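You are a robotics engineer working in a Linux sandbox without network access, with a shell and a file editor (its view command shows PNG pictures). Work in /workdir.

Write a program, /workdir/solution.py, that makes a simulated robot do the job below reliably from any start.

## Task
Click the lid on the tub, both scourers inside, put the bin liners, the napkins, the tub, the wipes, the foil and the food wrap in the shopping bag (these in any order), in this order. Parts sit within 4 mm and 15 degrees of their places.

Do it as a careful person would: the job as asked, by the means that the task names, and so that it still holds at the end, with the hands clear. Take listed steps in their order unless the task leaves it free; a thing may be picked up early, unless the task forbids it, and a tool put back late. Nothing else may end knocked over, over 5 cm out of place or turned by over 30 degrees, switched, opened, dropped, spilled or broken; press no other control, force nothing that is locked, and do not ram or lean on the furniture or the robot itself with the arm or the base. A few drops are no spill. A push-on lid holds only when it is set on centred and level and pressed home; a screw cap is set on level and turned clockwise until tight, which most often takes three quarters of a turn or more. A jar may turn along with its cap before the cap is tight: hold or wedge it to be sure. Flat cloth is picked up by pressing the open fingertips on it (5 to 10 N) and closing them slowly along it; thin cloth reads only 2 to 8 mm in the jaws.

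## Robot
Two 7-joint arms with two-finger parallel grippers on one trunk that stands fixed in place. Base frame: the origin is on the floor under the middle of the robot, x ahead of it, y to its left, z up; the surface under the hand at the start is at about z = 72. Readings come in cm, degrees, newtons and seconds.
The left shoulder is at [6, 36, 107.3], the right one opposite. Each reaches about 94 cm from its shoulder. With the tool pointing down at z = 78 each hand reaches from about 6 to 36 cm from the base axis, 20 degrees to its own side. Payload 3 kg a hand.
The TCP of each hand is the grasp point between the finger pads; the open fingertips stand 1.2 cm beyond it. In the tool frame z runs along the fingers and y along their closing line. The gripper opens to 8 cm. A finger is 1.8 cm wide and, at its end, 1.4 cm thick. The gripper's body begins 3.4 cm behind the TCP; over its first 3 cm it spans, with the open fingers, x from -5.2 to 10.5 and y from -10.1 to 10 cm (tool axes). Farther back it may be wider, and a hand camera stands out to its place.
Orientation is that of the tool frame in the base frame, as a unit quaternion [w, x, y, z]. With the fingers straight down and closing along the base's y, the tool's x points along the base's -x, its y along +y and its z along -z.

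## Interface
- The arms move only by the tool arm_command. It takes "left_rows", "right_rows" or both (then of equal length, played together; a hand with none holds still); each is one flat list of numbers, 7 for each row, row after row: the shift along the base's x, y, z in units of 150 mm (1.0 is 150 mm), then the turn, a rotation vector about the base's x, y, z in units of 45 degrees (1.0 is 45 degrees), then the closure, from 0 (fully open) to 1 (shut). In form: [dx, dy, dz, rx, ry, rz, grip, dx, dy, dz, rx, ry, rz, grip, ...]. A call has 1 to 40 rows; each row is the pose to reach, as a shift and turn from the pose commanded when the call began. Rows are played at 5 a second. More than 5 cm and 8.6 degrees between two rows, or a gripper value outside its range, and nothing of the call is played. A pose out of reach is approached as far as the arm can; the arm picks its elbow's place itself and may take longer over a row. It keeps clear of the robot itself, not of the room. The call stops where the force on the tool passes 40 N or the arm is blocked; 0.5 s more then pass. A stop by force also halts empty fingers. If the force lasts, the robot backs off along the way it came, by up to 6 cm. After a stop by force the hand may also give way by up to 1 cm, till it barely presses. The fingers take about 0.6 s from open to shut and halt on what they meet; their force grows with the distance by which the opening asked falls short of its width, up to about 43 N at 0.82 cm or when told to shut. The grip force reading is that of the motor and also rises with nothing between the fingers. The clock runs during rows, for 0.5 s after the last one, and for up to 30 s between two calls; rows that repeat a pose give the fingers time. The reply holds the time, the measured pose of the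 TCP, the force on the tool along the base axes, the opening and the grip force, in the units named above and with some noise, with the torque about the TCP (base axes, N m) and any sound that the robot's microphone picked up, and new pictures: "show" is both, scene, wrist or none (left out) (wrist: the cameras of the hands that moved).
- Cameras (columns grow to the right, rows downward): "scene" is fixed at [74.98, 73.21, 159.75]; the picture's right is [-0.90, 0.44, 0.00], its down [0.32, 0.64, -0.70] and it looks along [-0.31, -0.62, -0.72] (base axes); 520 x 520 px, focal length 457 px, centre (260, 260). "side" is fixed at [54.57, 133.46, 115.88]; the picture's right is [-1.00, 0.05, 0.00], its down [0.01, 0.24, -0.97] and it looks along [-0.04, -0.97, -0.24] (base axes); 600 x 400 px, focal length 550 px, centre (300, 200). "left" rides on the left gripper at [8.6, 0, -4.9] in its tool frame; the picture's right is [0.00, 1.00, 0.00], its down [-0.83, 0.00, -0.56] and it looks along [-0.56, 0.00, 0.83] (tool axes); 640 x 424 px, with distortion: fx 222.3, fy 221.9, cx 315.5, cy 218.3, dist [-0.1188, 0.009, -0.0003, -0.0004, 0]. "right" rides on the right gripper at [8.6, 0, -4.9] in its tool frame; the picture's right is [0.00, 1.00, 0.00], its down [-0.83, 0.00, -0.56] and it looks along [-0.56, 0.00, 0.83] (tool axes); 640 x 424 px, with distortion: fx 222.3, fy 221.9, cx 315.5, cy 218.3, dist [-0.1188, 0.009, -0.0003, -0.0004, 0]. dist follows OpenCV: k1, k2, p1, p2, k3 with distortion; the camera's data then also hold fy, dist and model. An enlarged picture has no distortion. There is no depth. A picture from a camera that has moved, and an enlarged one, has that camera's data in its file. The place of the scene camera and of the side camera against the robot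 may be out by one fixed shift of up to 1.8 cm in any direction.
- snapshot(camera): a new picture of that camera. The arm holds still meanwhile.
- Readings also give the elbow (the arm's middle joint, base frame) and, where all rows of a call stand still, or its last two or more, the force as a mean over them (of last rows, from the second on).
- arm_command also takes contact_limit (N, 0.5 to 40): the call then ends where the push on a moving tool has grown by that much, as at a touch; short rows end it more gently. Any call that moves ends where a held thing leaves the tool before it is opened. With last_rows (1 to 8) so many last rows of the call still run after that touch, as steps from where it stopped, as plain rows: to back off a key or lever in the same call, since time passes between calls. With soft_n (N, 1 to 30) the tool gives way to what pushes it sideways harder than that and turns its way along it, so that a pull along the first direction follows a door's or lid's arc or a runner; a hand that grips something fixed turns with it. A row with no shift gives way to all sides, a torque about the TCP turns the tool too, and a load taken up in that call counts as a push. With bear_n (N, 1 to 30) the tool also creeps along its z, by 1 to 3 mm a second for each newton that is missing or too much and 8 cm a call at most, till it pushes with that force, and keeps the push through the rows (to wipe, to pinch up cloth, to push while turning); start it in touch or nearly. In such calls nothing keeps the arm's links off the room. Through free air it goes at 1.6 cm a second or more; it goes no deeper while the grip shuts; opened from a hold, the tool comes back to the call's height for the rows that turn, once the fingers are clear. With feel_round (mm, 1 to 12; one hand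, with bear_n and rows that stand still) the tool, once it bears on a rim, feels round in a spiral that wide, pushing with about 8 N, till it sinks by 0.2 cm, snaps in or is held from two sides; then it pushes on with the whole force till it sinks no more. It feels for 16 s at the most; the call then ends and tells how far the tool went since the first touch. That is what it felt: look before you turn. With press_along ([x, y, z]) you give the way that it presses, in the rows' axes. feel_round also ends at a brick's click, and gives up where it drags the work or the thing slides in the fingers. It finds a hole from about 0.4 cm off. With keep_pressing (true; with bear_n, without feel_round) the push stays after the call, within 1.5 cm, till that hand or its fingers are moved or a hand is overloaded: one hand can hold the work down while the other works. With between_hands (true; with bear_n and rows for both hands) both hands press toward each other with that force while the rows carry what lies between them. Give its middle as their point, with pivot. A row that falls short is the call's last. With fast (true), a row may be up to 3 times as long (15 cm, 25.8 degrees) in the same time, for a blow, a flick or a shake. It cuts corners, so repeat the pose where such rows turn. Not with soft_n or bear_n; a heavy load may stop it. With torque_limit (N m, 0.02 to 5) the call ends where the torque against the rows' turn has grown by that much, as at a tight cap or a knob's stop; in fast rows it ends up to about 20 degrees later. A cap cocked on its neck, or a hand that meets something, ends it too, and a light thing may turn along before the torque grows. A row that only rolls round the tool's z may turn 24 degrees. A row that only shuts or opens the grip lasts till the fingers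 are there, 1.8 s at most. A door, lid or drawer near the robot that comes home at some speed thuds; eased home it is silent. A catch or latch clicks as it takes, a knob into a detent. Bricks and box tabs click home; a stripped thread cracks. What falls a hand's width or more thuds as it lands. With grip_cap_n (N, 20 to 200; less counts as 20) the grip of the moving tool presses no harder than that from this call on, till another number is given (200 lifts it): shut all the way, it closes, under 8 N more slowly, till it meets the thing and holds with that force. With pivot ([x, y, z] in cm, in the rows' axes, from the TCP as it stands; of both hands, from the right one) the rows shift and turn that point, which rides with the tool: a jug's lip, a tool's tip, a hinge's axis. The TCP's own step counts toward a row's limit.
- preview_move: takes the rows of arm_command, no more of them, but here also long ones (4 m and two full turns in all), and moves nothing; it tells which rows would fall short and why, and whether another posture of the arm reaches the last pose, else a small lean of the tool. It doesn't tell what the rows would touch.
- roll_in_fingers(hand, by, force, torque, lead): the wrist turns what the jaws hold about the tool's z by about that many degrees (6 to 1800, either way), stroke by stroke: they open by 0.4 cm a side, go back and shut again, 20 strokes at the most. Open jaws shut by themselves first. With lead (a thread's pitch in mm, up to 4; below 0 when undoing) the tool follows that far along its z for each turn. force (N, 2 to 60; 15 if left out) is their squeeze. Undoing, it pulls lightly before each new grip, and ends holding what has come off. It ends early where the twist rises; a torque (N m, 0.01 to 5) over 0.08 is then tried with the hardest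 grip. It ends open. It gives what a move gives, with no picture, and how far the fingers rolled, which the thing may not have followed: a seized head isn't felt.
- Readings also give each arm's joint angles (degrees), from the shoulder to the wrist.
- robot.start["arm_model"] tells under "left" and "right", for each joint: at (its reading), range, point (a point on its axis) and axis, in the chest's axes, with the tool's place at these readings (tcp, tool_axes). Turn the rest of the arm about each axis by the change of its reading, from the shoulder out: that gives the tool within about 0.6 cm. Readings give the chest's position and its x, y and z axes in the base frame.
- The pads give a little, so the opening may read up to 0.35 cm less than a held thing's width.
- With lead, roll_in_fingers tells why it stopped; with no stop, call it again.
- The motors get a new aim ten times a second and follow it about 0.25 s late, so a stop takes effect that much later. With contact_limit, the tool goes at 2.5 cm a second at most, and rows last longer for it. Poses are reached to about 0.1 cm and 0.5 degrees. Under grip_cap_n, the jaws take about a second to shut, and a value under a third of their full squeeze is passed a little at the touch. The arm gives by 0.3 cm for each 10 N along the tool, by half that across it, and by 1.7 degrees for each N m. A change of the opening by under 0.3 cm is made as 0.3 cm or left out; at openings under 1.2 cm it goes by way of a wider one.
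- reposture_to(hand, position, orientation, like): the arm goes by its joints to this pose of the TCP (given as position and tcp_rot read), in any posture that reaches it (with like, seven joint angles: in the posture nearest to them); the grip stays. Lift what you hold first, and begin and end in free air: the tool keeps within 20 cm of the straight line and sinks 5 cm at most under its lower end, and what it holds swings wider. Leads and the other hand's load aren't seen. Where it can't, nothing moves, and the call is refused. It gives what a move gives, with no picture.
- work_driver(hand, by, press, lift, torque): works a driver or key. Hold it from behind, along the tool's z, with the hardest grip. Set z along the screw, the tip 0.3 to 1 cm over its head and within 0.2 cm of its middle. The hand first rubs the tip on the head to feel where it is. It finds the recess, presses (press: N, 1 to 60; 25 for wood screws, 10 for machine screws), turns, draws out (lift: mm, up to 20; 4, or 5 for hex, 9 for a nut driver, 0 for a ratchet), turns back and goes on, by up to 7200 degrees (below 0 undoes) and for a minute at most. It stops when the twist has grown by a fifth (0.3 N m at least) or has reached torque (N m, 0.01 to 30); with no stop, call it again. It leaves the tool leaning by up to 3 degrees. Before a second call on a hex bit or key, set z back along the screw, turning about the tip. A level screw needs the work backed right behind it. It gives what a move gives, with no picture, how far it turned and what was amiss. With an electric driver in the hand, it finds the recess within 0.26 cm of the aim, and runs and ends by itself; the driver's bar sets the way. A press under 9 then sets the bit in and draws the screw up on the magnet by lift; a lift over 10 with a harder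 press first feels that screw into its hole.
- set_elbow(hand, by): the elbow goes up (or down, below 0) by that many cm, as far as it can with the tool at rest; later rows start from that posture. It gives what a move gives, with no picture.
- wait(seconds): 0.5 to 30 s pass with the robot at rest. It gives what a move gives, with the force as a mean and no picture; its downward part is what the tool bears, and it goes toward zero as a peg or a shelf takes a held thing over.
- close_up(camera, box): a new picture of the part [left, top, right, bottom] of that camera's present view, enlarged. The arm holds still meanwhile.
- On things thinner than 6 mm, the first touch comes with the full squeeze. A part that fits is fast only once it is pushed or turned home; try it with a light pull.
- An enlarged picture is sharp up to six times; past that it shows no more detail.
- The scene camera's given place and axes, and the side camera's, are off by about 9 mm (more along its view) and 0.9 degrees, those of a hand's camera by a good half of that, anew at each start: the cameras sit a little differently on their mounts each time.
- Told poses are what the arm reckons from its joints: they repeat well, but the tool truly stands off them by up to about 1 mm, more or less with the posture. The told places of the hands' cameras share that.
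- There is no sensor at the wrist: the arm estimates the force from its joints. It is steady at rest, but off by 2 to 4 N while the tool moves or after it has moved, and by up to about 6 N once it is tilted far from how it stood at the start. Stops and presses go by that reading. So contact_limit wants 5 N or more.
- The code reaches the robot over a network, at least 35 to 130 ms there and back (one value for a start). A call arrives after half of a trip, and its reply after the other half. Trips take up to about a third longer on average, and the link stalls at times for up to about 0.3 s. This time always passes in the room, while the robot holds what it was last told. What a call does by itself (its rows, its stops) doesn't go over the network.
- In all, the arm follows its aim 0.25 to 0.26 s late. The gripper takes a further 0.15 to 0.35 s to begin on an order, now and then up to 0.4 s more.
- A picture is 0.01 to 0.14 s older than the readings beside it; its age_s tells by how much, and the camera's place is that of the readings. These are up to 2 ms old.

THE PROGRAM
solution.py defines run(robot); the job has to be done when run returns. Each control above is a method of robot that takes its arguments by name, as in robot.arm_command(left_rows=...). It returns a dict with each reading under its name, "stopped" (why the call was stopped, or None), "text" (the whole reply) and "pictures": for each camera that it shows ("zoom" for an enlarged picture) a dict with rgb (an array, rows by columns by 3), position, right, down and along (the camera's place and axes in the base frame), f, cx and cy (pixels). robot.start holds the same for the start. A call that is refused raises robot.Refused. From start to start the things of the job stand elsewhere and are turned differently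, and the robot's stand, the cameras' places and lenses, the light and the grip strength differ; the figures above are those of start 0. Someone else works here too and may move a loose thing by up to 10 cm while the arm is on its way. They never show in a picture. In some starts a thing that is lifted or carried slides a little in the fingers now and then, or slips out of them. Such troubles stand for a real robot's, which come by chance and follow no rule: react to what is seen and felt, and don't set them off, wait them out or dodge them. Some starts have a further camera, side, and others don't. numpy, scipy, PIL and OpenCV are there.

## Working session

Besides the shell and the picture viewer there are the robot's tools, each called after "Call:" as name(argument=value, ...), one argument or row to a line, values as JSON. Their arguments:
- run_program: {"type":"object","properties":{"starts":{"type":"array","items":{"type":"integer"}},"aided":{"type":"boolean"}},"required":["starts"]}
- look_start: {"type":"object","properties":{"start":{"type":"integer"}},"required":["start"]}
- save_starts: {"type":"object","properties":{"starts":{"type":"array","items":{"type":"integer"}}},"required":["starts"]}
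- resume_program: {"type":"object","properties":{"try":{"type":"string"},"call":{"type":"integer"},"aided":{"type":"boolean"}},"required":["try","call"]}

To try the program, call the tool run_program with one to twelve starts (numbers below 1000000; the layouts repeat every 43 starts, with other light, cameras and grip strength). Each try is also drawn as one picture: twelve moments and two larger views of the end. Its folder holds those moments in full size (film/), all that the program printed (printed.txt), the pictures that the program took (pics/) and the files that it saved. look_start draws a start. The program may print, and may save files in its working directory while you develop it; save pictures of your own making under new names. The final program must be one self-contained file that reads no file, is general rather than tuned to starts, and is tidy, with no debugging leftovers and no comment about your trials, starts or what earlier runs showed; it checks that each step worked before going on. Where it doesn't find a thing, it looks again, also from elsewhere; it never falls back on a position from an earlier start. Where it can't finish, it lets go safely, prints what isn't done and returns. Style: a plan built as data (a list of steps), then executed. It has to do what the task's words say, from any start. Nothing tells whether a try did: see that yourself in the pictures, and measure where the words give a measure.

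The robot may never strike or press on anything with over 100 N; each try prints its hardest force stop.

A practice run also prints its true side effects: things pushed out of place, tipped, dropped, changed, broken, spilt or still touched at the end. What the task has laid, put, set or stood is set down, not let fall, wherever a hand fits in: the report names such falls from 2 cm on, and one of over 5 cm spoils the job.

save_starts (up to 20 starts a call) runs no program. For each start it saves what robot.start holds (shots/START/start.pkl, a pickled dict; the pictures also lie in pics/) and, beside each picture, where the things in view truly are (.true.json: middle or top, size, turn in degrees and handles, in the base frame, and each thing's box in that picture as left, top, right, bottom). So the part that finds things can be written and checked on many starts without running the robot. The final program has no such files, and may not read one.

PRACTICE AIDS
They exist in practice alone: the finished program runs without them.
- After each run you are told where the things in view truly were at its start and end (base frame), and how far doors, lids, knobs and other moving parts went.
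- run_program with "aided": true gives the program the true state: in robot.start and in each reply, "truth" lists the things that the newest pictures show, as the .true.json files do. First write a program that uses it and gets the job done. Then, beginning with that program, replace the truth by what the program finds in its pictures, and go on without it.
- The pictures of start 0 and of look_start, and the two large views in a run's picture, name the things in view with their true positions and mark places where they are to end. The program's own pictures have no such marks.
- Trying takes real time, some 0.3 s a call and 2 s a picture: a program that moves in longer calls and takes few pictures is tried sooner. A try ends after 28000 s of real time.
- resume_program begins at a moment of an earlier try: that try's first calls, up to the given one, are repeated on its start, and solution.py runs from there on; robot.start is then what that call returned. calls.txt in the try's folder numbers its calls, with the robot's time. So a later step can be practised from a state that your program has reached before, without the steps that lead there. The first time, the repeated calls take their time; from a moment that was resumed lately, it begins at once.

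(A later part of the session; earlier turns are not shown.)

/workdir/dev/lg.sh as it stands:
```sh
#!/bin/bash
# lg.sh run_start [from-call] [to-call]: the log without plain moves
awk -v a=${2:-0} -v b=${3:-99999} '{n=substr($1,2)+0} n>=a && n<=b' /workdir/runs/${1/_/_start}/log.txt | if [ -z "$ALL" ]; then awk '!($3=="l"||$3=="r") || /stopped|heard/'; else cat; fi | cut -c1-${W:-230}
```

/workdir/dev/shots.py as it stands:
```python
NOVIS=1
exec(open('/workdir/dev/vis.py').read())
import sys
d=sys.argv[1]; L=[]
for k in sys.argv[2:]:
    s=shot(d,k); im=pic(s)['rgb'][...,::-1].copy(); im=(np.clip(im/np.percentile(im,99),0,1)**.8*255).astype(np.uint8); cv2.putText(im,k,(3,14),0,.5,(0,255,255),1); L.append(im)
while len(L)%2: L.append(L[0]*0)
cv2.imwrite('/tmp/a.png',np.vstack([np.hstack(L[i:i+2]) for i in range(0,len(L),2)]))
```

```bash
cd /workdir; ALL=1 dev/lg.sh 061_93 148 215 | grep -v 'viewpoint' | cut -c1-215 | head -48; echo; dev/lg.sh 061_92 230 | grep -v 'preview\|viewpoint\|transfer' | grep -v 'seen [0-9.]*s *$' | head -50 | cut -c1-200
```

```text
#148 t=156.8 transfer 0.2s lid left c0.2 [64.  24.2 74.2] y-30 p0 r0 o8.0 0.0 step[0. 0.]
#149 t=159.4 l 1 [64.09, 23.98, 81.4] F [1.3, -0.1, -0.3] w 8.0 ff 0.0 q [-120, -45, 131, 114, 50, 44, -50] 
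#150 t=160.6 l 3 [64.06, 24.19, 77.78] F [0.1, 0.1, 0.0] w 8.0 ff 0.0 q [-123, -49, 134, 113, 54, 42, -52] 
#151 t=163.6 l 12 [64.05, 24.18, 74.21] F [0.3, -0.2, 0.5] w 8.0 ff 0.1 q [-125, -53, 138, 110, 57, 40, -54] {'contact_limit': 8}
#152 t=165.6 l 2 [64.06, 24.18, 74.19] F [0.4, -0.2, 0.7] w 6.29 ff 0.0 q [-125, -53, 138, 110, 57, 40, -54] 
#153 t=167.0 l 2 [64.06, 24.18, 74.26] F [0.3, -0.7, 0.8] w 5.22 ff 28.6 q [-125, -53, 137, 111, 57, 40, -54]  stopped in row 2 (left hand): the held thing left the tool; the commanded pose is now the measured one
#154 t=168.7 l 2 [64.07, 24.16, 74.25] F [0.0, -0.7, 3.9] w 5.22 ff 27.2 q [-125, -53, 137, 110, 57, 40, -54] 
#155 t=170.5 l 3 [64.0, 24.19, 77.73] F [-0.1, -0.2, -0.1] w 5.45 ff 3.0 q [-123, -50, 134, 112, 54, 43, -52] 
#156 t=171.8 l 3 [64.11, 24.06, 81.39] F [0.6, -1.1, 0.1] w 5.54 ff 0.1 q [-120, -46, 130, 114, 51, 46, -50] 
#156 t=171.8 PRINT Setback: the lid slipped out
#156 t=171.8 ===== recover []
#157 t=173.1 l 2 [64.1, 24.04, 81.4] F [0.6, -1.1, 0.1] w 8.0 ff 0.1 q [-120, -46, 130, 114, 51, 46, -50] 
#158 t=174.9 l 6 [64.09, 24.04, 97.99] F [1.0, -0.6, 0.2] w 8.0 ff 0.1 q [-106, -32, 111, 114, 35, 59, -42] 
#159 t=174.9 seen 0.5s bin line (70.2,10.1,142) d0.34 e0.28; lid (64.0,24.1,148) d0.24 e0.29 {'first scourer': 1, 'second scourer': -1}  
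#159 t=174.9 ===== set_lid_on []
#161 t=174.9 transfer 0.2s lid left c0.3 [64.  24.1 74.2] y-32 p0 r0 o8.0 0.0 step[0. 0.]
#162 t=177.1 l 1 [64.1, 24.07, 98.07] F [0.5, 0.6, -0.8] w 8.0 ff 0.0 q [-107, -32, 112, 113, 34, 59, -43] 
#163 t=177.1 seen 0.4s  {'first scourer': 1, 'second scourer': -1}  
#165 t=177.1 transfer 0.2s lid left c0.3 [64.  24.1 74.2] y-33 p0 r0 o8.0 0.0 step[0. 0.]
#166 t=179.7 l 6 [64.04, 24.12, 81.29] F [0.6, 0.3, 1.1] w 8.0 ff 0.0 q [-121, -45, 131, 114, 51, 44, -53] 
#167 t=179.7 seen 1.6s lid (64.0,24.2,147) d0.17 e0.22 {'first scourer': 1, 'second scourer': -1}  
#169 t=179.7 transfer 0.2s lid left c0.2 [64.  24.2 74.2] y-33 p0 r0 o8.0 0.0 step[0. 0.]
#170 t=182.6 l 1 [64.04, 24.08, 81.46] F [0.3, -0.2, 0.3] w 8.0 ff 0.0 q [-120, -46, 130, 114, 50, 45, -52] 
#171 t=183.8 l 3 [63.92, 24.21, 77.76] F [0.4, 0.1, -0.6] w 8.0 ff 0.1 q [-123, -49, 134, 113, 54, 42, -55] 
#172 t=186.8 l 12 [64.09, 24.14, 74.26] F [1.2, 0.1, 0.7] w 8.0 ff 0.0 q [-125, -53, 137, 111, 57, 40, -56] {'contact_limit': 8}
#173 t=188.6 l 2 [64.09, 24.15, 74.26] F [1.2, 0.1, 0.6] w 6.44 ff 0.1 q [-125, -53, 137, 111, 57, 40, -56] 
#174 t=190.0 l 2 [64.09, 24.15, 74.27] F [1.4, 0.2, 1.0] w 5.63 ff 4.5 q [-125, -53, 137, 111, 57, 40, -56] 
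#175 t=191.2 l 3 [63.95, 24.14, 77.74] F [1.4, 0.5, -1.3] w 5.63 ff 4.7 q [-123, -49, 134, 113, 53, 42, -54] 
#176 t=192.3 l 3 [64.03, 24.14, 81.4] F [1.1, -0.9, -0.9] w 5.63 ff 4.8 q [-121, -45, 131, 114, 50, 45, -53] 
#177 t=192.3 placement 0.1s lid left c0.1 [39.5 16.6 76.3] y-47 p0 r0 o8.0 0.0 step[0. 0.]
#178 t=194.6 l 7 [39.55, 16.59, 83.52] F [1.6, -0.3, -0.5] w 5.63 ff 5.1 q [-72, -16, 111, 156, 40, 23, -45] 
#179 t=194.6 seen 1.0s  {'first scourer': 1, 'second scourer': -1}  
#180 t=194.6 placement 0.1s lid left c0.0 [39.5 16.6 76.3] y-47 p0 r0 o8.0 0.0 step[0. 0.]
#181 t=196.7 l 1 [39.5, 16.58, 83.51] F [1.7, 0.2, 0.4] w 5.63 ff 4.6 q [-72, -16, 110, 156, 40, 23, -45] 
#182 t=198.4 l 6 [39.59, 16.57, 77.8] F [0.8, -0.2, -0.4] w 7.63 ff 0.1 q [-95, -25, 137, 151, 60, 20, -61] 
#182 t=198.4 PRINT CHAOS lid [40. 17. 78.]
#182 t=198.4 PRINT Setback: the left hand stopped: the held thing left the tool
#182 t=198.4 ===== recover []
#183 t=199.9 l 2 [39.59, 16.56, 77.8] F [0.8, -0.2, -0.3] w 8.0 ff 0.1 q [-95, -25, 137, 151, 60, 20, -61] 
#184 t=203.0 l 11 [39.49, 16.57, 98.05] F [1.2, 0.3, 0.4] w 8.0 ff 0.1 q [-25, -35, 57, 153, 36, 54, -44] 
#185 t=203.0 seen 0.1s tub LOST {'first scourer': 1, 'second scourer': -1}  
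#185 t=203.0 ===== set_lid_on []
#187 t=205.3 l 7 [30.51, 32.29, 112.01] F [1.2, -0.5, -0.4] w 8.0 ff 0.1 q [-19, -64, 20, 158, 18, 85, -72] 
#188 t=205.3 seen 0.2s  {'first scourer': 1, 'second scourer': -1}  
#190 t=208.3 l 10 [48.99, 32.28, 112.15] F [-0.2, -0.7, -0.8] w 8.0 ff 0.1 q [-11, -23, 14, 134, 6, 68, -120] 
#191 t=208.3 seen 0.4s bin line (70.1,10.2,142) d0.34 e0.28 {'first scourer': 1, 'second scourer': -1}  
#193 t=211.5 l 10 [58.18, 16.34, 112.01] F [1.2, 0.1, 0.6] w 8.0 ff 0.0 q [1, 0, 20, 111, 0, 69, -159] 
#194 t=211.5 seen 0.5s napkins (72.1,-26.5,104) d0.47 e0.34; bin line (69.8,10.4,141) d0.31 e0.38 {'first scourer': 1, 'second scourer': -1}  

#233 t=317.1 seen 0.3s bin line (79.1,16.3,66) d0.16 e0.11   
#243 t=329.2 placement 0.1s bin liners left c1.5 [49.   4.1 75.5] y44 p0 r20 o5.9 0.0 step[ 0.4 -1.2]
#247 t=333.7 placement 0.1s bin liners left c1.4 [49.   4.1 75.5] y44 p0 r20 o5.9 0.0 step[ 0.4 -1.2]
#255 t=346.7 seen 0.3s @bin lin (49.0,4.1,44) d0.23 e0.17   
#258 t=348.9 seen 0.5s bag (51.6,-4.0,-0) d0.30 e0.56  droop [] 
#258 t=348.9 ===== put_in_bag ['foil']
#279 t=378.1 placement 0.0s foil right c1.5 [51.6 -3.2 75.6] y42 p0 r0 o4.9 0.0 step[-0.  -0.1]
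#281 t=382.8 r 10 [51.53, -3.27, 97.91] F [1.4, -0.8, 0.0] w 6.11 ff 0.0 q [80, 12, -45, 122, 11, 50, -14]  heard: thud
#281 t=382.8 PRINT CHAOS foil [51. -5. 98.]
#281 t=382.8 PRINT Setback: the right hand stopped: the held thing left the tool
#281 t=382.8 ===== recover []
#283 t=384.2 seen 2.4s @food wr (53.0,-11.4,39) d0.23 e0.06   
#283 t=384.2 ===== fold_handle_out []
#286 t=388.6 seen 1.0s bag (51.6,-4.2,-1) d0.30 e0.75  droop [] 
#286 t=388.6 ===== put_in_bag ['foil']
#295 t=405.0 seen 0.9s @bin lin (46.2,6.9,39) d0.40 e0.51   
#301 t=414.7 seen 0.2s napkins (72.3,-30.1,50) d0.35 e0.17   
#307 t=422.3 seen 0.5s napkins (72.3,-30.2,49) d0.35 e0.13   
#315 t=438.2 seen 0.1s wipes (69.2,-47.3,142) d0.26 e0.11; napkins (72.3,-30.4,50) d0.22 e0.06   
#331 t=465.4 seen 0.1s wipes (69.3,-47.4,142) d0.24 e0.06   
#331 t=465.4 PRINT Setback: the foil is not to be seen on the table
#331 t=465.4 ===== recover []
#332 t=465.4 ===== put_in_bag ['foil']
#338 t=472.7 seen 0.1s @bin lin (46.3,7.0,39) d0.40 e0.53   
#341 t=475.7 seen 0.5s @bin lin (46.4,7.2,40) d0.40 e0.43   
#364 t=510.9 seen 0.1s @bin lin (46.4,7.1,40) d0.40 e0.47   
#380 t=534.1 PRINT Setback: the foil is not to be seen on the table
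#380 t=534.1 ===== recover []
#381 t=534.1 ===== put_in_bag ['foil']
#384 t=538.3 seen 1.1s @bin lin (46.2,7.1,41) d0.37 e0.39   
#391 t=550.5 seen 1.0s @bin lin (46.3,7.2,42) d0.37 e0.37   
#394 t=554.5 seen 1.7s @bin lin (46.2,7.4,43) d0.31 e0.24   
#414 t=588.7 seen 0.5s wipes (69.2,-47.4,142) d0.24 e0.11   
#430 t=613.5 PRINT Setback: the foil is not to be seen on the table
#430 t=613.5 ===== recover []
#431 t=613.5 ===== put_in_bag ['foil']
#434 t=618.2 seen 2.3s @bin lin (46.1,7.3,43) d0.25 e0.18   
#439 t=627.7 seen 1.8s @bin lin (46.2,7.3,43) d0.25 e0.21   
#442 t=633.2 seen 1.0s @bin lin (46.2,7.2,43) d0.25 e0.25   
#463 t=667.5 seen 0.1s wipes (69.2,-47.4,142) d0.24 e0.08; napkins (72.3,-30.3,50) d0.22 e0.04   
#479 t=694.9 seen 0.1s wipes (69.3,-47.4,142) d0.24 e0.08   
#479 t=694.9 PRINT Setback: the foil is not to be seen on the table
#479 t=694.9 ===== recover []
#480 t=694.9 ===== put_in_bag ['wipes']
#488 t=703.2 seen 0.1s wipes (69.3,-47.4,141) d0.16 e0.11   
#498 t=715.0 placement 0.1s wipes right c3.4 [48.6 -2.7 74.3] y164 p0 r0 o6.6 0.0 step[ 0.9 -0.5]
#501 t=720.3 seen 1.3s @food wr (53.0,-11.4,39) d0.23 e0.06   
#502 t=720.3 placement 0.1s wipes right c3.3 [48.7 -2.7 74.3] y164 p0 r0 o6.6 0.0 step[ 0.9 -0.5]
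#503 t=723.5 PRINT CHAOS wipes [50. -3. 98.]
#503 t=723.5 PRINT Setback: the right hand stopped: the held thing left the tool
```

```bash
cd /workdir; dev/lg.sh 061_92 503 | grep -v 'preview\|viewpoint' | grep -v 'seen [0-9.]*s *$' | grep -v 'seen [0-9.]*s \(@bin\|napk\)[^;]*$' | head -44 | cut -c1-210; python3 dev/shots.py 061_92 286 442
```

```text
#503 t=723.5 PRINT CHAOS wipes [50. -3. 98.]
#503 t=723.5 PRINT Setback: the right hand stopped: the held thing left the tool
#503 t=723.5 ===== recover []
#505 t=725.0 seen 1.4s @food wr (53.5,-11.7,42) d0.23 e0.15; @bin lin (46.3,7.1,43) d0.25 e0.12   
#505 t=725.0 ===== fold_handle_out []
#508 t=728.3 seen 1.1s @food wr (53.4,-11.7,42) d0.23 e0.09; @bin lin (46.4,7.1,43) d0.25 e0.12  droop [] 
#508 t=728.3 ===== put_in_bag ['wipes']
#556 t=811.4 PRINT Setback: the wipes is not to be seen on the table
#556 t=811.4 ===== recover []
#557 t=811.4 ===== put_in_bag ['wipes']
#605 t=880.7 PRINT Setback: the wipes is not to be seen on the table
#605 t=880.7 ===== recover []
#606 t=880.7 ===== put_in_bag ['wipes']
#621 t=905.9 seen 0.4s wipes (63.1,-15.1,141) d0.82 e0.34   
#621 t=905.9 transfer 2.7s wipes None
#621 t=905.9 free_spots 8.7s wipes ['left', 'right'] 80
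#623 t=905.9 transfer 17.5s wipes right c7.1 [ 63.1 -15.1  74. ] y141 p-28 r0 o8.0 0.0 step[ 5.7 -5.7]
#628 t=945.4 transfer 1.9s wipes right c6.2 [ 63.1 -15.1  74. ] y141 p-28 r0 o8.0 0.0 step[ 5.7 -5.7]
#632 t=949.7 transfer 1.9s wipes right c6.1 [ 63.1 -15.1  74. ] y141 p-28 r0 o8.0 0.0 step[ 5.7 -5.7]
#639 t=963.8 r 6 [66.06, -18.04, 79.48] F [2.3, -0.7, 0.0] w 4.69 ff 0.2 q [6, 46, 6, 92, 19, 63, -141]  stopped in row 4 (right hand): the held thing left the tool; the commanded pose is now the measured one
#639 t=963.8 PRINT Setback: the right hand stopped: stopped in row 4 (right hand): the held thing left the tool; the commanded pose is now the measured one
#639 t=963.8 ===== recover []
#642 t=967.9 ===== fold_handle_out []
#645 t=970.7 seen 1.0s @food wr (52.0,-10.8,51) d0.31 e0.13  droop [1] 
#646 t=970.7 handle_arc 0.0s right [55.1 -4.2 85.4] y89 p0 r20 [29.6 -4.  88. ] y89 p0 r0
#656 t=992.8 seen 0.7s wipes (60.9,-13.6,145) d0.84 e0.25; @food wr (52.0,-10.8,51) d0.30 e0.16  droop [1] 
#656 t=992.8 ===== fold_handle_out []
#659 t=994.6 seen 0.6s   droop [1] 
#660 t=994.6 handle_arc 0.0s right [55.1 -4.2 85.4] y89 p0 r20 [29.6 -4.  88. ] y89 p0 r0
#670 t=1014.7 seen 0.7s wipes (60.9,-13.6,145) d0.84 e0.22; @food wr (52.1,-10.8,51) d0.30 e0.19  droop [1] 
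#670 t=1014.7 ===== put_in_bag ['wipes']
#670 t=1014.7 transfer 3.0s wipes None
#670 t=1014.7 free_spots 9.6s wipes ['left', 'right'] 80
#672 t=1014.7 transfer 23.6s wipes right c9.0 [ 60.9 -13.6  74. ] y145 p0 r0 o8.0 0.0 step[ 0. -8.]
#674 t=1048.1 seen 0.2s wipes (61.7,-13.6,149) d0.27 e1.05!!   
#676 t=1048.1 transfer 0.7s wipes right c9.0 [ 61.7 -13.6  74. ] y149 p0 r0 o8.0 0.0 step[-8.  0.]
#678 t=1050.8 seen 0.7s wipes (61.4,-13.5,149) d0.23 e0.69; @food wr (52.0,-10.8,51) d0.25 e0.19   
#680 t=1050.8 transfer 0.8s wipes right c9.4 [ 61.4 -13.5  74. ] y149 p0 r0 o8.0 0.0 step[ 0. -8.]
#682 t=1054.2 seen 0.2s wipes (61.5,-13.5,149) d0.23 e0.81!!   
#684 t=1054.2 transfer 0.7s wipes right c9.3 [ 61.5 -13.5  74. ] y149 p0 r0 o8.0 0.0 step[ 0. -8.]
#688 t=1057.3 transfer 0.5s wipes right c9.2 [ 61.5 -13.5  74. ] y149 p0 r0 o8.0 0.0 step[ 0. -8.]
#694 t=1068.7 r 3 [61.67, -13.28, 75.73] F [0.4, -0.3, -1.7] w 4.59 ff 6.6 q [17, 39, 5, 114, -6, 27, -123]  stopped in row 2 (right hand): the held thing left the tool; the commanded pose is now the measured o
#697 t=1071.6 placement 0.2s wipes right c0.8 [ 60.3 -29.9  74. ] y90 p0 r0 o8.0 0.0 step[0. 0.]
#701 t=1076.4 placement 0.2s wipes right c0.8 [ 60.3 -29.9  74. ] y90 p0 r0 o8.0 0.0 step[0. 0.]
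```

View /tmp/a.png

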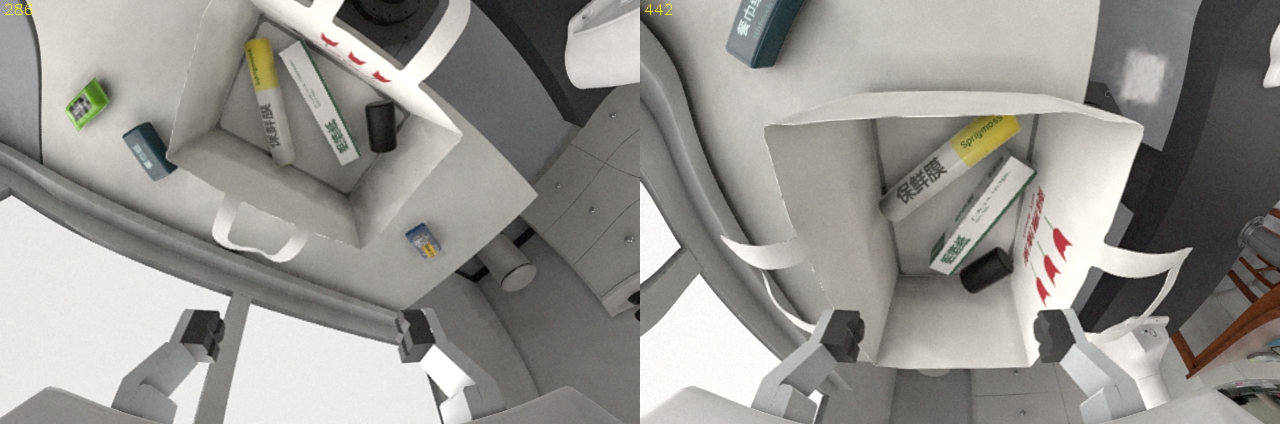

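```bash
cd /workdir; wc -l src/*; cat src/f_job.py
```

```text
  217 src/a_geometry.py
  153 src/b_world.py
  414 src/c_planner.py
  167 src/d_arms.py
  523 src/e_eyes.py
  458 src/f_job.py
 1932 total


# --------------------------------------------------------------------------- the job

TRIES = 5
LID_LEAD = 0.35


@dataclass
class Load:
    """The thing in the working hand."""
    name: str
    solid: Solid
    grip: Grip
    facing: float = 1.0     # -1 where its heading is opposite to the hand's


class Job:
    def __init__(self, robot):
        self.robot = robot
        self.world = World()
        self.arms = Arms(robot)
        self.planner = Planner(self.world, self.arms)
        self.eyes = Eyes(robot, self.world, self.arms)
        self.load = None
        self.round = 0      # how often the present step has been tried before

    # ---- getting about and finding things

    def approach(self, choose):
        """Go to the way that choose(last choice) gives, looking and choosing anew until it holds."""
        arms, way = self.arms, None
        for _ in range(8):
            last, way = way, choose(way)
            if way is None:
                return None
            hand, here = way.hand, arms.pose[way.hand]
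            looked, in_bag = last and last.hand == hand, way.goal and way.goal.in_bag
            if looked and not in_bag and here.is_near(last.hover, 1.0, 5) and way.end.is_near(last.end, 1.0, 5):
                way = replace(way, high=last.high, hover=last.hover)
            lookout = way.high if in_bag else way.hover
            if looked and here.is_near(lookout, 2.0, 10):
                arms.go(hand, lookout)
                arms.way = way
                return way
            if looked and here.is_near(way.high, 6.0, 20):
                arms.go(hand, way.high, lookout)
                arms.way = way
            elif (hand == arms.working and arms.way and lookout is way.hover
                  and self.planner.is_clear(hand, here, way.hover, self.load)):
                arms.go(hand, way.hover)
                arms.way = way
            else:
                arms.travel(hand, way.high)
                if not self.load:
                    arms.open(hand, MAX_OPENING)
            self.eyes.observe(hand, self.load)
        raise Setback('the place keeps changing')

    def look_round(self, targets, height, is_enough, slant=0.45):
        """Look down at one point after another, each time from a new side, till it is enough."""
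        cameras = []
        for target in targets:
            if is_enough():
                break
            self.arms.leave()
            view = self.planner.viewpoint(target, height, slant, cameras)
            if view:
                self.arms.travel(*view)
                cameras.append(self.eyes.observe(view[0]))
        return is_enough()

    def find(self, name):
        """Where the thing lies; one that has been lost is looked for, first where it was."""
        world = self.world
        if not world.knows(name) and not self.load:
            targets = [world.table.outer([x, y, 0]) for y, x in product((32, -32, 48, -48, 0), (-14, 14))]
            if name in world.loose:
                last = world.loose[name].centre * [1, 1, 0] + TABLE_Z * UP
                targets = [last] * 3 + sorted(targets, key=lambda target: np.linalg.norm(target - last))
            height, slant = ((38, 0.45), (30, 0.15), (45, 0.6))[self.round % 3]
            self.look_round(targets, height, lambda: world.knows(name) or name not in world.unbagged(), slant)
        if not world.knows(name):
            raise Setback(f'the {name} is not to be seen on the table')
        return world.loose[name]

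    def look_into_bag(self, is_enough):
        return self.look_round([self.world.bag.centre] * 3, 45, is_enough, slant=0.15)

    # ---- taking and setting down

    def take(self, name, goals, limit=np.inf):
        """Take the thing in a grip that also serves one of the goals(); False if there is none."""
        def choose(last):
            self.find(name)
            return self.planner.transfer(name, goals(), limit, last)

        way = self.approach(choose)
        if way is None:
            return False
        self.descend(way, name)
        if not self.arms.clasp(way.hand, KINDS[name]):
            raise Setback(f'the fingers missed the {name}', name)
        self.world.drooping = None
        solid = self.world.loose.pop(name)
        self.load = Load(name, solid, way.grip.carrying(solid), np.sign(heading(solid.yaw) @ heading(way.end.yaw)))
        self.arms.play(way.hand, [way.end.raised(0.7), way.end.towards(way.near, 0.55), way.near])
        self.check_load()
        self.arms.go(way.hand, way.hover, step=2.0)
        return True

    def descend(self, way, name):
        """Lower the open fingers round the thing."""
        self.arms.open(way.hand, way.opening)
        self.arms.go(way.hand, way.near, step=2.5)
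        if self.arms.feel(way.hand, way.end) > 0.35:
            raise Setback(f'the fingers met something over the {name}', name)

    def check_load(self):
        if not self.arms.holds(self.arms.working):
            raise Setback(f'the {self.load.name} slipped out')
        if self.load.name == 'closed tub' and not self.is_latched():
            raise Setback('the lid came off')

    def bring(self, goals):
        """Carry the load to just over one of the goals(); returns the way, or None."""
        hand = self.arms.working

        def choose(_):
            self.check_load()
            return self.planner.placement(self.load.name, hand, self.load.grip, goals())

        way = self.approach(choose)
        if way:
            self.arms.go(hand, way.hover, way.near, way.end.shifted(1.5 * UP), step=2.5)
            self.check_load()
        return way

    def release(self, way, below):
        """Lower the load till it touches or is that far below its place, let go and draw back."""
        self.arms.feel(way.hand, way.end.shifted(-below * UP), step=0.25)
        self.arms.open(way.hand, way.opening)
        self.load = None
        self.arms.go(way.hand, way.near, step=1.5)
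        self.arms.go(way.hand, way.hover, step=2.5)

    def set_down(self, goals):
        """Set the load down at one of the goals(); False if the hand can reach none."""
        name = self.load.name
        way = self.bring(goals)
        if way is None:
            return False
        there = replace(way.goal.solid, doubt=UNCHECKED)
        if way.goal.in_bag:
            self.world.pack(name, there)
        else:
            self.world.loose[name] = there
        self.release(way, -0.1 if KINDS[name].tilt else 0.6 if way.goal.in_bag else 0.1)
        if way.goal.in_bag:
            self.arms.leave()
        self.eyes.observe(way.hand)
        return True

    def put_aside(self):
        load = self.load
        here = load.grip.held(load.solid, self.arms.pose[self.arms.working])
        spots = self.planner.free_spots(load.name, here, tuple(SHOULDERS))
        if not self.set_down(lambda: spots):
            raise Setback(f'there is no free place for the {load.name}')

    def make_handy(self, name, hands):
        """Move the thing to where one of the hands has free access: carry it, or else push it."""
        spots = self.planner.free_spots(name, self.find(name), hands)
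        plan = None if self.take(name, lambda: spots, limit=12.0) else self.planner.shove(name)
        if plan is None:
            if not self.load and not self.take(name, lambda: spots):
                raise Setback(f'no hand can get at the {name}', name)
            if not self.set_down(lambda: spots):
                self.put_aside()
            return
        way, push = plan
        self.arms.travel(way.hand, way.high)
        self.arms.open(way.hand, way.opening)
        self.arms.way = way
        self.arms.go(way.hand, way.hover, way.near, step=2.5)
        if self.arms.feel(way.hand, way.end) < 0.8:
            self.arms.feel(way.hand, way.end.shifted(push), step=0.5, force=10)
            self.world.loose[name] = replace(self.world.loose[name].shifted(push), doubt=UNCHECKED)
            self.arms.go(way.hand, self.arms.pose[way.hand].shifted(6 * UP - 0.5 * unit(push)), step=2.0)
            self.arms.way = None
        self.arms.leave()
        self.eyes.observe(way.hand)

    def fetch(self, name, goals):
        """Get the thing into a hand that can take it to one of the goals()."""
        for _ in range(4):
            if self.take(name, goals, limit=7.0):
                return
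            grip = Grip(0.0, self.find(name).size[2] / 2 - KINDS[name].depth, 0.0)
            able = [hand for hand in SHOULDERS
                    if next(self.planner.ways_to_put(name, hand, grip, goals()), None)] or list(SHOULDERS)
            if any(self.planner.is_handy(name, self.find(name), hand) for hand in able):
                break
            self.make_handy(name, able)
        if not self.take(name, goals):
            raise Setback(f'no hand can take the {name} to its place', name)

    def bring_to_tub(self, name, goals):
        """Get the tub into the open, and the thing to just over one of the goals() on it."""
        for _ in range(4):
            tub = self.find('tub')
            if not any(self.planner.is_handy('tub', tub, hand) for hand in SHOULDERS):
                self.make_handy('tub', tuple(SHOULDERS))
        self.fetch(name, goals)
        way = self.bring(goals)
        if way is None:
            raise Setback('the tub is out of reach')
        return way

    # ---- the steps of the plan

    def survey(self):
        world = self.world
        for hand in SHOULDERS:
            self.eyes.observe(hand, picture=None if self.arms.working else self.robot.start['pictures'][hand])
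        if not self.look_round([vec(50, y, TABLE_Z) for y in (0, 25, -25)], 50, lambda: world.table):
            raise Setback('the table is not to be seen')
        targets = [world.table.outer([x, y, 0]) for x, y in product((-9, 9), (0, 20, -20, 40, -40))]
        if not self.look_round(targets, 45, lambda: world.bag, slant=0.15):
            raise Setback('the bag is not to be seen')
        self.look_into_bag(lambda: world.bag.doubt < 0.5)
        for side in (-1, 1):
            self.look_round([world.table.outer([0, 33 * side, 0])], 45, lambda: False)

    def is_bag_found(self):
        return self.world.bag

    def find_things(self):
        for name in self.world.unbagged():
            self.find(name)

    def are_things_found(self):
        return all(name in self.world.loose for name in self.world.unbagged())

    def seat_scourer(self, _):
        def pockets():
            self.find('tub')
            return [Goal(world.pocket(end).shifted(0.5 * UP), beside=('tub',))
                    for end in (1, -1) if end not in world.seated.values()]

        world = self.world
        name = next(name for name in SCOURERS if name not in world.seated)
        way = self.bring_to_tub(name, pockets)
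        world.lose(name, way.goal.solid)
        self.release(way, 0.0)
        self.eyes.observe(way.hand)
        self.look_round([way.goal.solid.centre] * 3, 26, lambda: name in world.seated or world.loose[name].doubt < 0.25)

    def are_seated(self, number):
        return len(self.world.seated) >= number

    def set_lid_on(self):
        """Lay the lid on the tub, a little off along it so that a known end sinks over the neck."""
        def seat():
            tub = self.find('tub')
            if not self.are_seated(len(SCOURERS)):
                raise Setback('a scourer is not in its pocket')
            return [Goal(KINDS['lid'].at(*tub.outer([LID_LEAD, 0, 0])[:2], tub.yaw, tub.top), beside=('tub',))]

        way = self.bring_to_tub('lid', seat)
        self.world.cover()
        self.arms.sounds.clear()
        self.release(way, -0.08)
        self.eyes.observe(way.hand)

    def is_covered(self):
        return self.world.covered

    def over_tub(self, depth):
        """Bring a hand upright over the covered tub; returns its way down to that depth."""
        way = self.approach(lambda _: self.planner.first_followable(
            self.planner.ways_straight_down('closed tub', self.find('closed tub'), SHOULDERS, depth)))
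        if way is None:
            raise Setback('the tub is out of reach')
        return way

    def click_lid(self):
        """Work the loose lid home from either end; one that will not go is taken off again."""
        for direction in (-1, 1):
            way = self.over_tub(2.3)
            self.slide_lid(way, direction)
            self.press_lid(way)
            if self.is_latched():
                self.eyes.observe(way.hand)
                return
        way = self.over_tub(0.5)
        self.descend(way, 'closed tub')
        self.arms.clasp(way.hand, KINDS['lid'])
        self.hold_bare_lid()
        self.arms.go(way.hand, way.near, way.hover, step=2.0)
        raise Setback('the lid does not click')

    def slide_lid(self, way, direction):
        """Centre the lid on the tub between the jaws, then slide it till it drags the tub along."""
        arms, hand, kind, tub = self.arms, way.hand, KINDS['closed tub'], self.world.loose['closed tub']
        self.descend(way, 'closed tub')
        arms.clasp(hand, kind)
        arms.open(hand, 6.3)
        upper = way.end.shifted(1.6 * UP)
        arms.go(hand, upper, step=1.0)
        arms.clasp(hand, kind)
        slide = direction * 0.9 * heading(tub.yaw)
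        arms.go(hand, upper.shifted(slide + 0.05 * UP), step=0.25)
        arms.open(hand, 6.6)
        self.world.loose['closed tub'] = replace(tub.shifted(slide), doubt=UNCHECKED)

    def press_lid(self, way):
        arms, hand, tub = self.arms, way.hand, self.world.loose['closed tub']
        top = replace(way.end, at=tub.outer([0, 0, tub.size[2] / 2 + FINGERTIP]))
        arms.go(hand, top.shifted(1.5 * UP), step=1.5)
        arms.open(hand, 3.0)
        arms.go(hand, top.shifted(0.6 * UP), step=0.5)
        for force in (24, 36):
            if not self.is_latched():
                arms.feel(hand, top.shifted(-1.5 * UP), step=0.12, force=force)
                arms.go(hand, top.shifted(0.9 * UP), step=0.5)
        arms.go(hand, way.hover, step=2.5)
        arms.open(hand, MAX_OPENING)

    def hold_bare_lid(self):
        """Note that the hand has the lid without the tub."""
        self.world.uncover()
        lid = self.world.loose.pop('lid')
        self.load = Load('lid', lid, Grip(0.0, lid.size[2] / 2 - KINDS['lid'].depth, 0.0))

    def is_latched(self):
        return self.world.covered and self.arms.sounds[-1:] == ['snap']

    def look_at_handles(self):
        self.world.drooping = None
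        self.look_into_bag(lambda: self.world.drooping is not None)

    def fold_handle_out(self):
        world, arms = self.world, self.arms
        world.bag = replace(world.bag, doubt=UNCHECKED)
        self.look_at_handles()
        if not world.drooping:
            return
        plan = self.planner.handle_arc(world.drooping[0])
        if plan is None:
            raise Setback('no hand reaches the handle')
        hand, (above, pinch, *arc, clear) = plan
        arms.travel(hand, above)
        arms.open(hand, 5.6)
        arms.go(hand, pinch, step=2.5)
        arms.shut(hand)
        arms.play(hand, [pose for a, b in zip([pinch] + arc, arc) for pose in between(a, b, 2.0, 7.0)])
        arms.open(hand, MAX_OPENING)
        arms.go(hand, clear, step=2.5)
        world.bag = replace(world.bag, doubt=UNCHECKED)
        self.look_at_handles()

    def is_opening_free(self):
        return self.world.drooping == [] or not self.world.loose

    def put_in_bag(self, name):
        def places():
            return self.round < 2 and self.planner.bag_goals(name) or self.planner.bag_goals(name, anywhere=True)

        self.fetch(name, places)
        if not self.set_down(places):
            raise Setback(f'there is no way into the bag for the {name}, held as it is')
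        self.look_at_handles()
        if not self.look_into_bag(lambda: self.world.packed[name].doubt < UNCHECKED):
            print(f'Set down in the bag, but not to be made out there: the {name}')

    def is_bagged(self, name):
        return name in self.world.packed

    # ---- carrying the plan out

    def recover(self):
        """After a setback: hold nothing, stand clear and see what has happened."""
        arms, world, hand, load = self.arms, self.world, self.arms.working, self.load
        if hand is None:
            return
        if load and (not arms.holds(hand) or load.name == 'closed tub' and not self.is_latched()):
            world.lose(load.name, load.grip.held(load.solid, arms.pose[hand]))
            self.load = None
            if arms.holds(hand):
                self.hold_bare_lid()
        if self.load:
            self.put_aside()
        arms.open(hand, max(arms.width(hand), arms.way.opening) if arms.way else MAX_OPENING)
        arms.leave()
        arms.open(hand, MAX_OPENING)
        self.eyes.observe(hand)

    def withdraw(self):
        self.arms.leave()
        if self.arms.working:
            self.arms.go(self.arms.working, PARKED[self.arms.working])

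    def attempt(self, action, *arguments):
        """Whether the action ran through without a setback."""
        try:
            action(self, *arguments)
            return True
        except (Setback, self.robot.Refused) as setback:
            print(f'Setback: {setback}')
            suspect = getattr(setback, 'suspect', None)
            if suspect in self.world.loose:
                self.world.lose(suspect, self.world.loose[suspect])
            return False

    def carry_out(self, plan):
        """Work on the first step that is not done till none is left; returns those not done."""
        def undone():
            return [step for step in plan if not step.is_done(self, *step.arguments)]

        tries = Counter()
        while True:
            step = next((step for step in undone() if step.vital or tries[step] < TRIES), None)
            if step is None or tries[step] == TRIES:
                return undone()
            self.round = tries[step]
            tries[step] += 1
            if not self.attempt(step.action, *step.arguments):
                if not any(self.attempt(Job.recover) for _ in range(TRIES)):
                    return undone()


@dataclass(frozen=True)
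class Step:
    title: str
    action: object
    is_done: object
    arguments: tuple = ()
    vital: bool = True      # whether the later steps have to wait for it


PLAN = [
    Step('find the bag', Job.survey, Job.is_bag_found),
    Step('find the things', Job.find_things, Job.are_things_found, vital=False),
    Step('seat the first scourer', Job.seat_scourer, Job.are_seated, (1,)),
    Step('seat the second scourer', Job.seat_scourer, Job.are_seated, (2,)),
    Step('set the lid on the tub', Job.set_lid_on, Job.is_covered),
    Step('click the lid home', Job.click_lid, Job.is_latched),
    Step('fold the handles out of the way', Job.fold_handle_out, Job.is_opening_free, vital=False),
    *(Step(f'bag the {name}', Job.put_in_bag, Job.is_bagged, (name,), vital=False) for name in SLOTS),
]


def run(robot):
    job = Job(robot)
    undone = job.carry_out(PLAN)
    job.attempt(Job.withdraw)
    print('Not done: ' + '; '.join(step.title for step in undone) if undone else 'Done.')
```

```bash
cd /workdir; cat src/b_world.py; cat dev/build.sh; cat dev/ed.py
```

```text
# --------------------------------------------------------------------------- the things

@dataclass(frozen=True)
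class Kind:
    size: tuple
    depth: float            # how far under its top the TCP takes it
    roll: bool = False
    squeeze: float = None   # how far the jaws press into a thing that gives
    tilt: float = 0.0       # how far off level it is carried
    fins: float = 0.0       # the length of its flat ends, which neither bear nor give a hold
    period: int = 180       # the turn after which it looks the same

    def at(self, x, y, yaw, bottom=TABLE_Z):
        return Solid(vec(x, y, bottom + self.size[2] / 2), yaw, vec(*self.size), self.roll)


KINDS = {
    'tub': Kind((10.8, 5.8, 2.1), 0.5),
    'lid': Kind((10.8, 5.8, 2.9), 0.7, squeeze=0.25),
    'closed tub': Kind((10.8, 5.8, 4.4), 0.8, squeeze=0.25, tilt=15.0),
    'first scourer': Kind((4.2, 4.2, 3.4), 0.8),
    'second scourer': Kind((4.2, 4.2, 3.4), 0.8),
    'bin liners': Kind((8.5, 5.2, 5.2), 2.0, roll=True),
    'napkins': Kind((11.0, 5.6, 4.2), 1.4, squeeze=1.2),
    'wipes': Kind((12.7, 5.9, 3.3), 1.3, squeeze=1.2, fins=2.0),
    'foil': Kind((21.5, 4.2, 4.2), 0.9, period=360),
    'food wrap': Kind((21.0, 4.2, 4.2), 1.5, roll=True, period=360),
}
SCOURERS = ('first scourer', 'second scourer')
POCKET_OFFSET = 2.38        # of each pocket from the middle of the tub
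POCKET_FLOOR = 0.4
TABLE = Kind((55.0, 120.0, 0.0), 0.0)
BAG = Kind((22.0, 32.0, 18.0), 0.0)
BAG_FLOOR = 0.3
HANDLE_SIZE = vec(13.6, 14.4, 6.0)
TRAVEL_Z = 98.0
# A slot is x, y and heading in the bag's frame, and the height of its layer. The hand is nearly
# as wide as the bag, so the things lie crosswise in three layers about the middle. The tub
# comes last, since a push on it or on what it lies on can spring its lid.
SLOTS = {
    'food wrap': (0.5, -6.9, 39, 0.0),
    'bin liners': (-2.8, 8.0, 44, 0.0),
    'foil': (0.0, 0.8, 42, 0.0),
    'wipes': (0.8, -4.7, 170, 4.2),
    'napkins': (4.1, 2.6, 0, 4.2),
    'closed tub': (1.2, -1.0, 45, 8.4),
}


class Setback(Exception):
    """Something went wrong that another try may put right; a suspect is a thing to find anew."""

    def __init__(self, message, suspect=None):
        super().__init__(message)
        self.suspect = suspect


@dataclass
class World:
    """What the robot believes about the table."""
    table: Solid = None
    bag: Solid = None
    loose: dict = field(default_factory=dict)       # things on the table
    packed: dict = field(default_factory=dict)      # things in the bag, in the bag's frame
    seated: dict = field(default_factory=dict)      # scourers in the tub: -1 or 1, the end
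    covered: bool = False                           # whether the lid lies on the tub
    drooping: list = None                           # handles over the opening, if known: 1 near, -1 far

    def knows(self, name):
        return name in self.loose and self.loose[name].doubt < LOST

    def lose(self, name, near):
        """The thing is to be looked for; till it is found, its last place is kept clear of."""
        self.loose[name] = replace(KINDS[name].at(*near.centre[:2], near.yaw), doubt=LOST)

    def cover(self):
        tub = self.loose.pop('tub')
        self.loose['closed tub'] = KINDS['closed tub'].at(*tub.centre[:2], tub.yaw)
        self.covered = True

    def uncover(self):
        whole = self.loose.pop('closed tub')
        self.lose('tub', whole)
        self.lose('lid', whole)
        self.covered = False

    def unbagged(self):
        """The names of the things that should be lying about or be in a hand."""
        merged = ('tub', 'lid') if self.covered else ('closed tub',)
        return [name for name in KINDS if name not in (*merged, *self.seated, *self.packed)]

    def pocket(self, end):
        """Where a scourer sits in that end of the tub."""
        tub = self.loose['tub']
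        return KINDS[SCOURERS[0]].at(*tub.outer([end * POCKET_OFFSET, 0, 0])[:2], tub.yaw, tub.bottom + POCKET_FLOOR)

    def from_bag(self, solid):
        return replace(solid, centre=self.bag.outer(solid.centre), yaw=solid.yaw + self.bag.yaw)

    def pack(self, name, solid):
        self.packed[name] = replace(solid, centre=self.bag.inner(solid.centre),
                                    yaw=solid.yaw - self.bag.yaw)

    def contents(self):
        return [self.from_bag(solid) for solid in self.packed.values()]

    def handles(self):
        """The room that the handles take when both hang outwards."""
        reach = (BAG.size[0] + HANDLE_SIZE[0]) / 2
        return [self.from_bag(Solid(vec(side * reach, 0, 7.5), 0.0, HANDLE_SIZE)) for side in (-1, 1)]

    def furniture(self):
        """The sill along the table's far edge and the window behind it, with a margin."""
        edge = self.table.size[0] / 2
        return [Solid(self.table.outer([edge + start + 20, 0, 0]), self.table.yaw, vec(40, 400, 2 * height))
                for start, height in ((0.4, 4.6), (5.4, 150.0))]

    def others(self, *names):
        solids = [solid for name, solid in self.loose.items() if name not in names]
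        if 'tub' in self.loose and 'tub' not in names:
            solids += [self.pocket(end) for end in self.seated.values()]
        return solids

    def obstacles(self, *names):
        bag = self.contents() if 'bag' in names else [replace(self.bag, size=self.bag.size + 0.6)]
        return self.others(*names) + bag + self.furniture()

    def is_on_wall(self, solid):
        """Whether the solid lies across a wall of the bag, which it then holds down."""
        outline = solid.surface()
        return gap(outline, [self.bag]) < -1.0 and self.room_in_bag(outline) < -1.5

    def on_table(self, solid, margin):
        corners = self.table.inner(solid.surface(50.0))[:, :2]
        return (np.abs(corners) < self.table.size[:2] / 2 - margin).all()

    def room_in_bag(self, points):
        """Least distance from the points under the rim to the bag's walls."""
        inside = self.bag.inner(points[points[:, 2] < self.bag.top + 0.5])
        return (self.bag.size[:2] / 2 - 0.1 - np.abs(inside[:, :2])).min(initial=5.0)

    def rested_in_bag(self, solid, unevenness):
        """The solid lowered onto what is in the bag, and how far its middle is from tipping."""
        under = solid.outer(solid.size * shell((-0.5, 0.5), (-0.5, 0.5), (0.0, 0.0), 0.06))
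        heights = np.full(len(under), TABLE_Z + BAG_FLOOR)
        for name, other in zip(self.packed, self.contents()):
            on_fin = np.abs(other.inner(under)[:, 0]) > other.size[0] / 2 - KINDS[name].fins
            heights = np.maximum(heights, other.height_at(under) - 0.6 * other.size[2] * on_fin)
        support = cv2.convexHull(under[heights > heights.max() - unevenness, :2].astype(np.float32))
        margin = cv2.pointPolygonTest(support, tuple(solid.centre[:2]), True)
        return solid.shifted(UP * (heights.max() - solid.bottom)), margin
#!/bin/bash
# build.sh aided|trace|final
cd /workdir
case $1 in
 aided) cat src/[a-d]_*.py dev/aided_eyes.py src/f_*.py dev/trace.py > ${2:-solution.py};;
 trace) cat src/[a-f]_*.py dev/trace.py > ${2:-solution.py};;
 chaos) cat src/[a-f]_*.py dev/trace.py dev/chaos.py > ${2:-solution.py};;
 final) cat src/[a-f]_*.py > ${2:-solution.py};;
esac
def sub(p,a,b,new):
    s=open(p).read(); i=s.index(a); j=s.index(b,i) if b else len(s); open(p,'w').write(s[:i]+new+s[j:])
def rep(p,a,b):
    s=open(p).read(); assert a in s,(p,a); open(p,'w').write(s.replace(a,b))
G,W,P,A,E,J=['/workdir/src/'+n+'.py' for n in('a_geometry','b_world','c_planner','d_arms','e_eyes','f_job')]
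```

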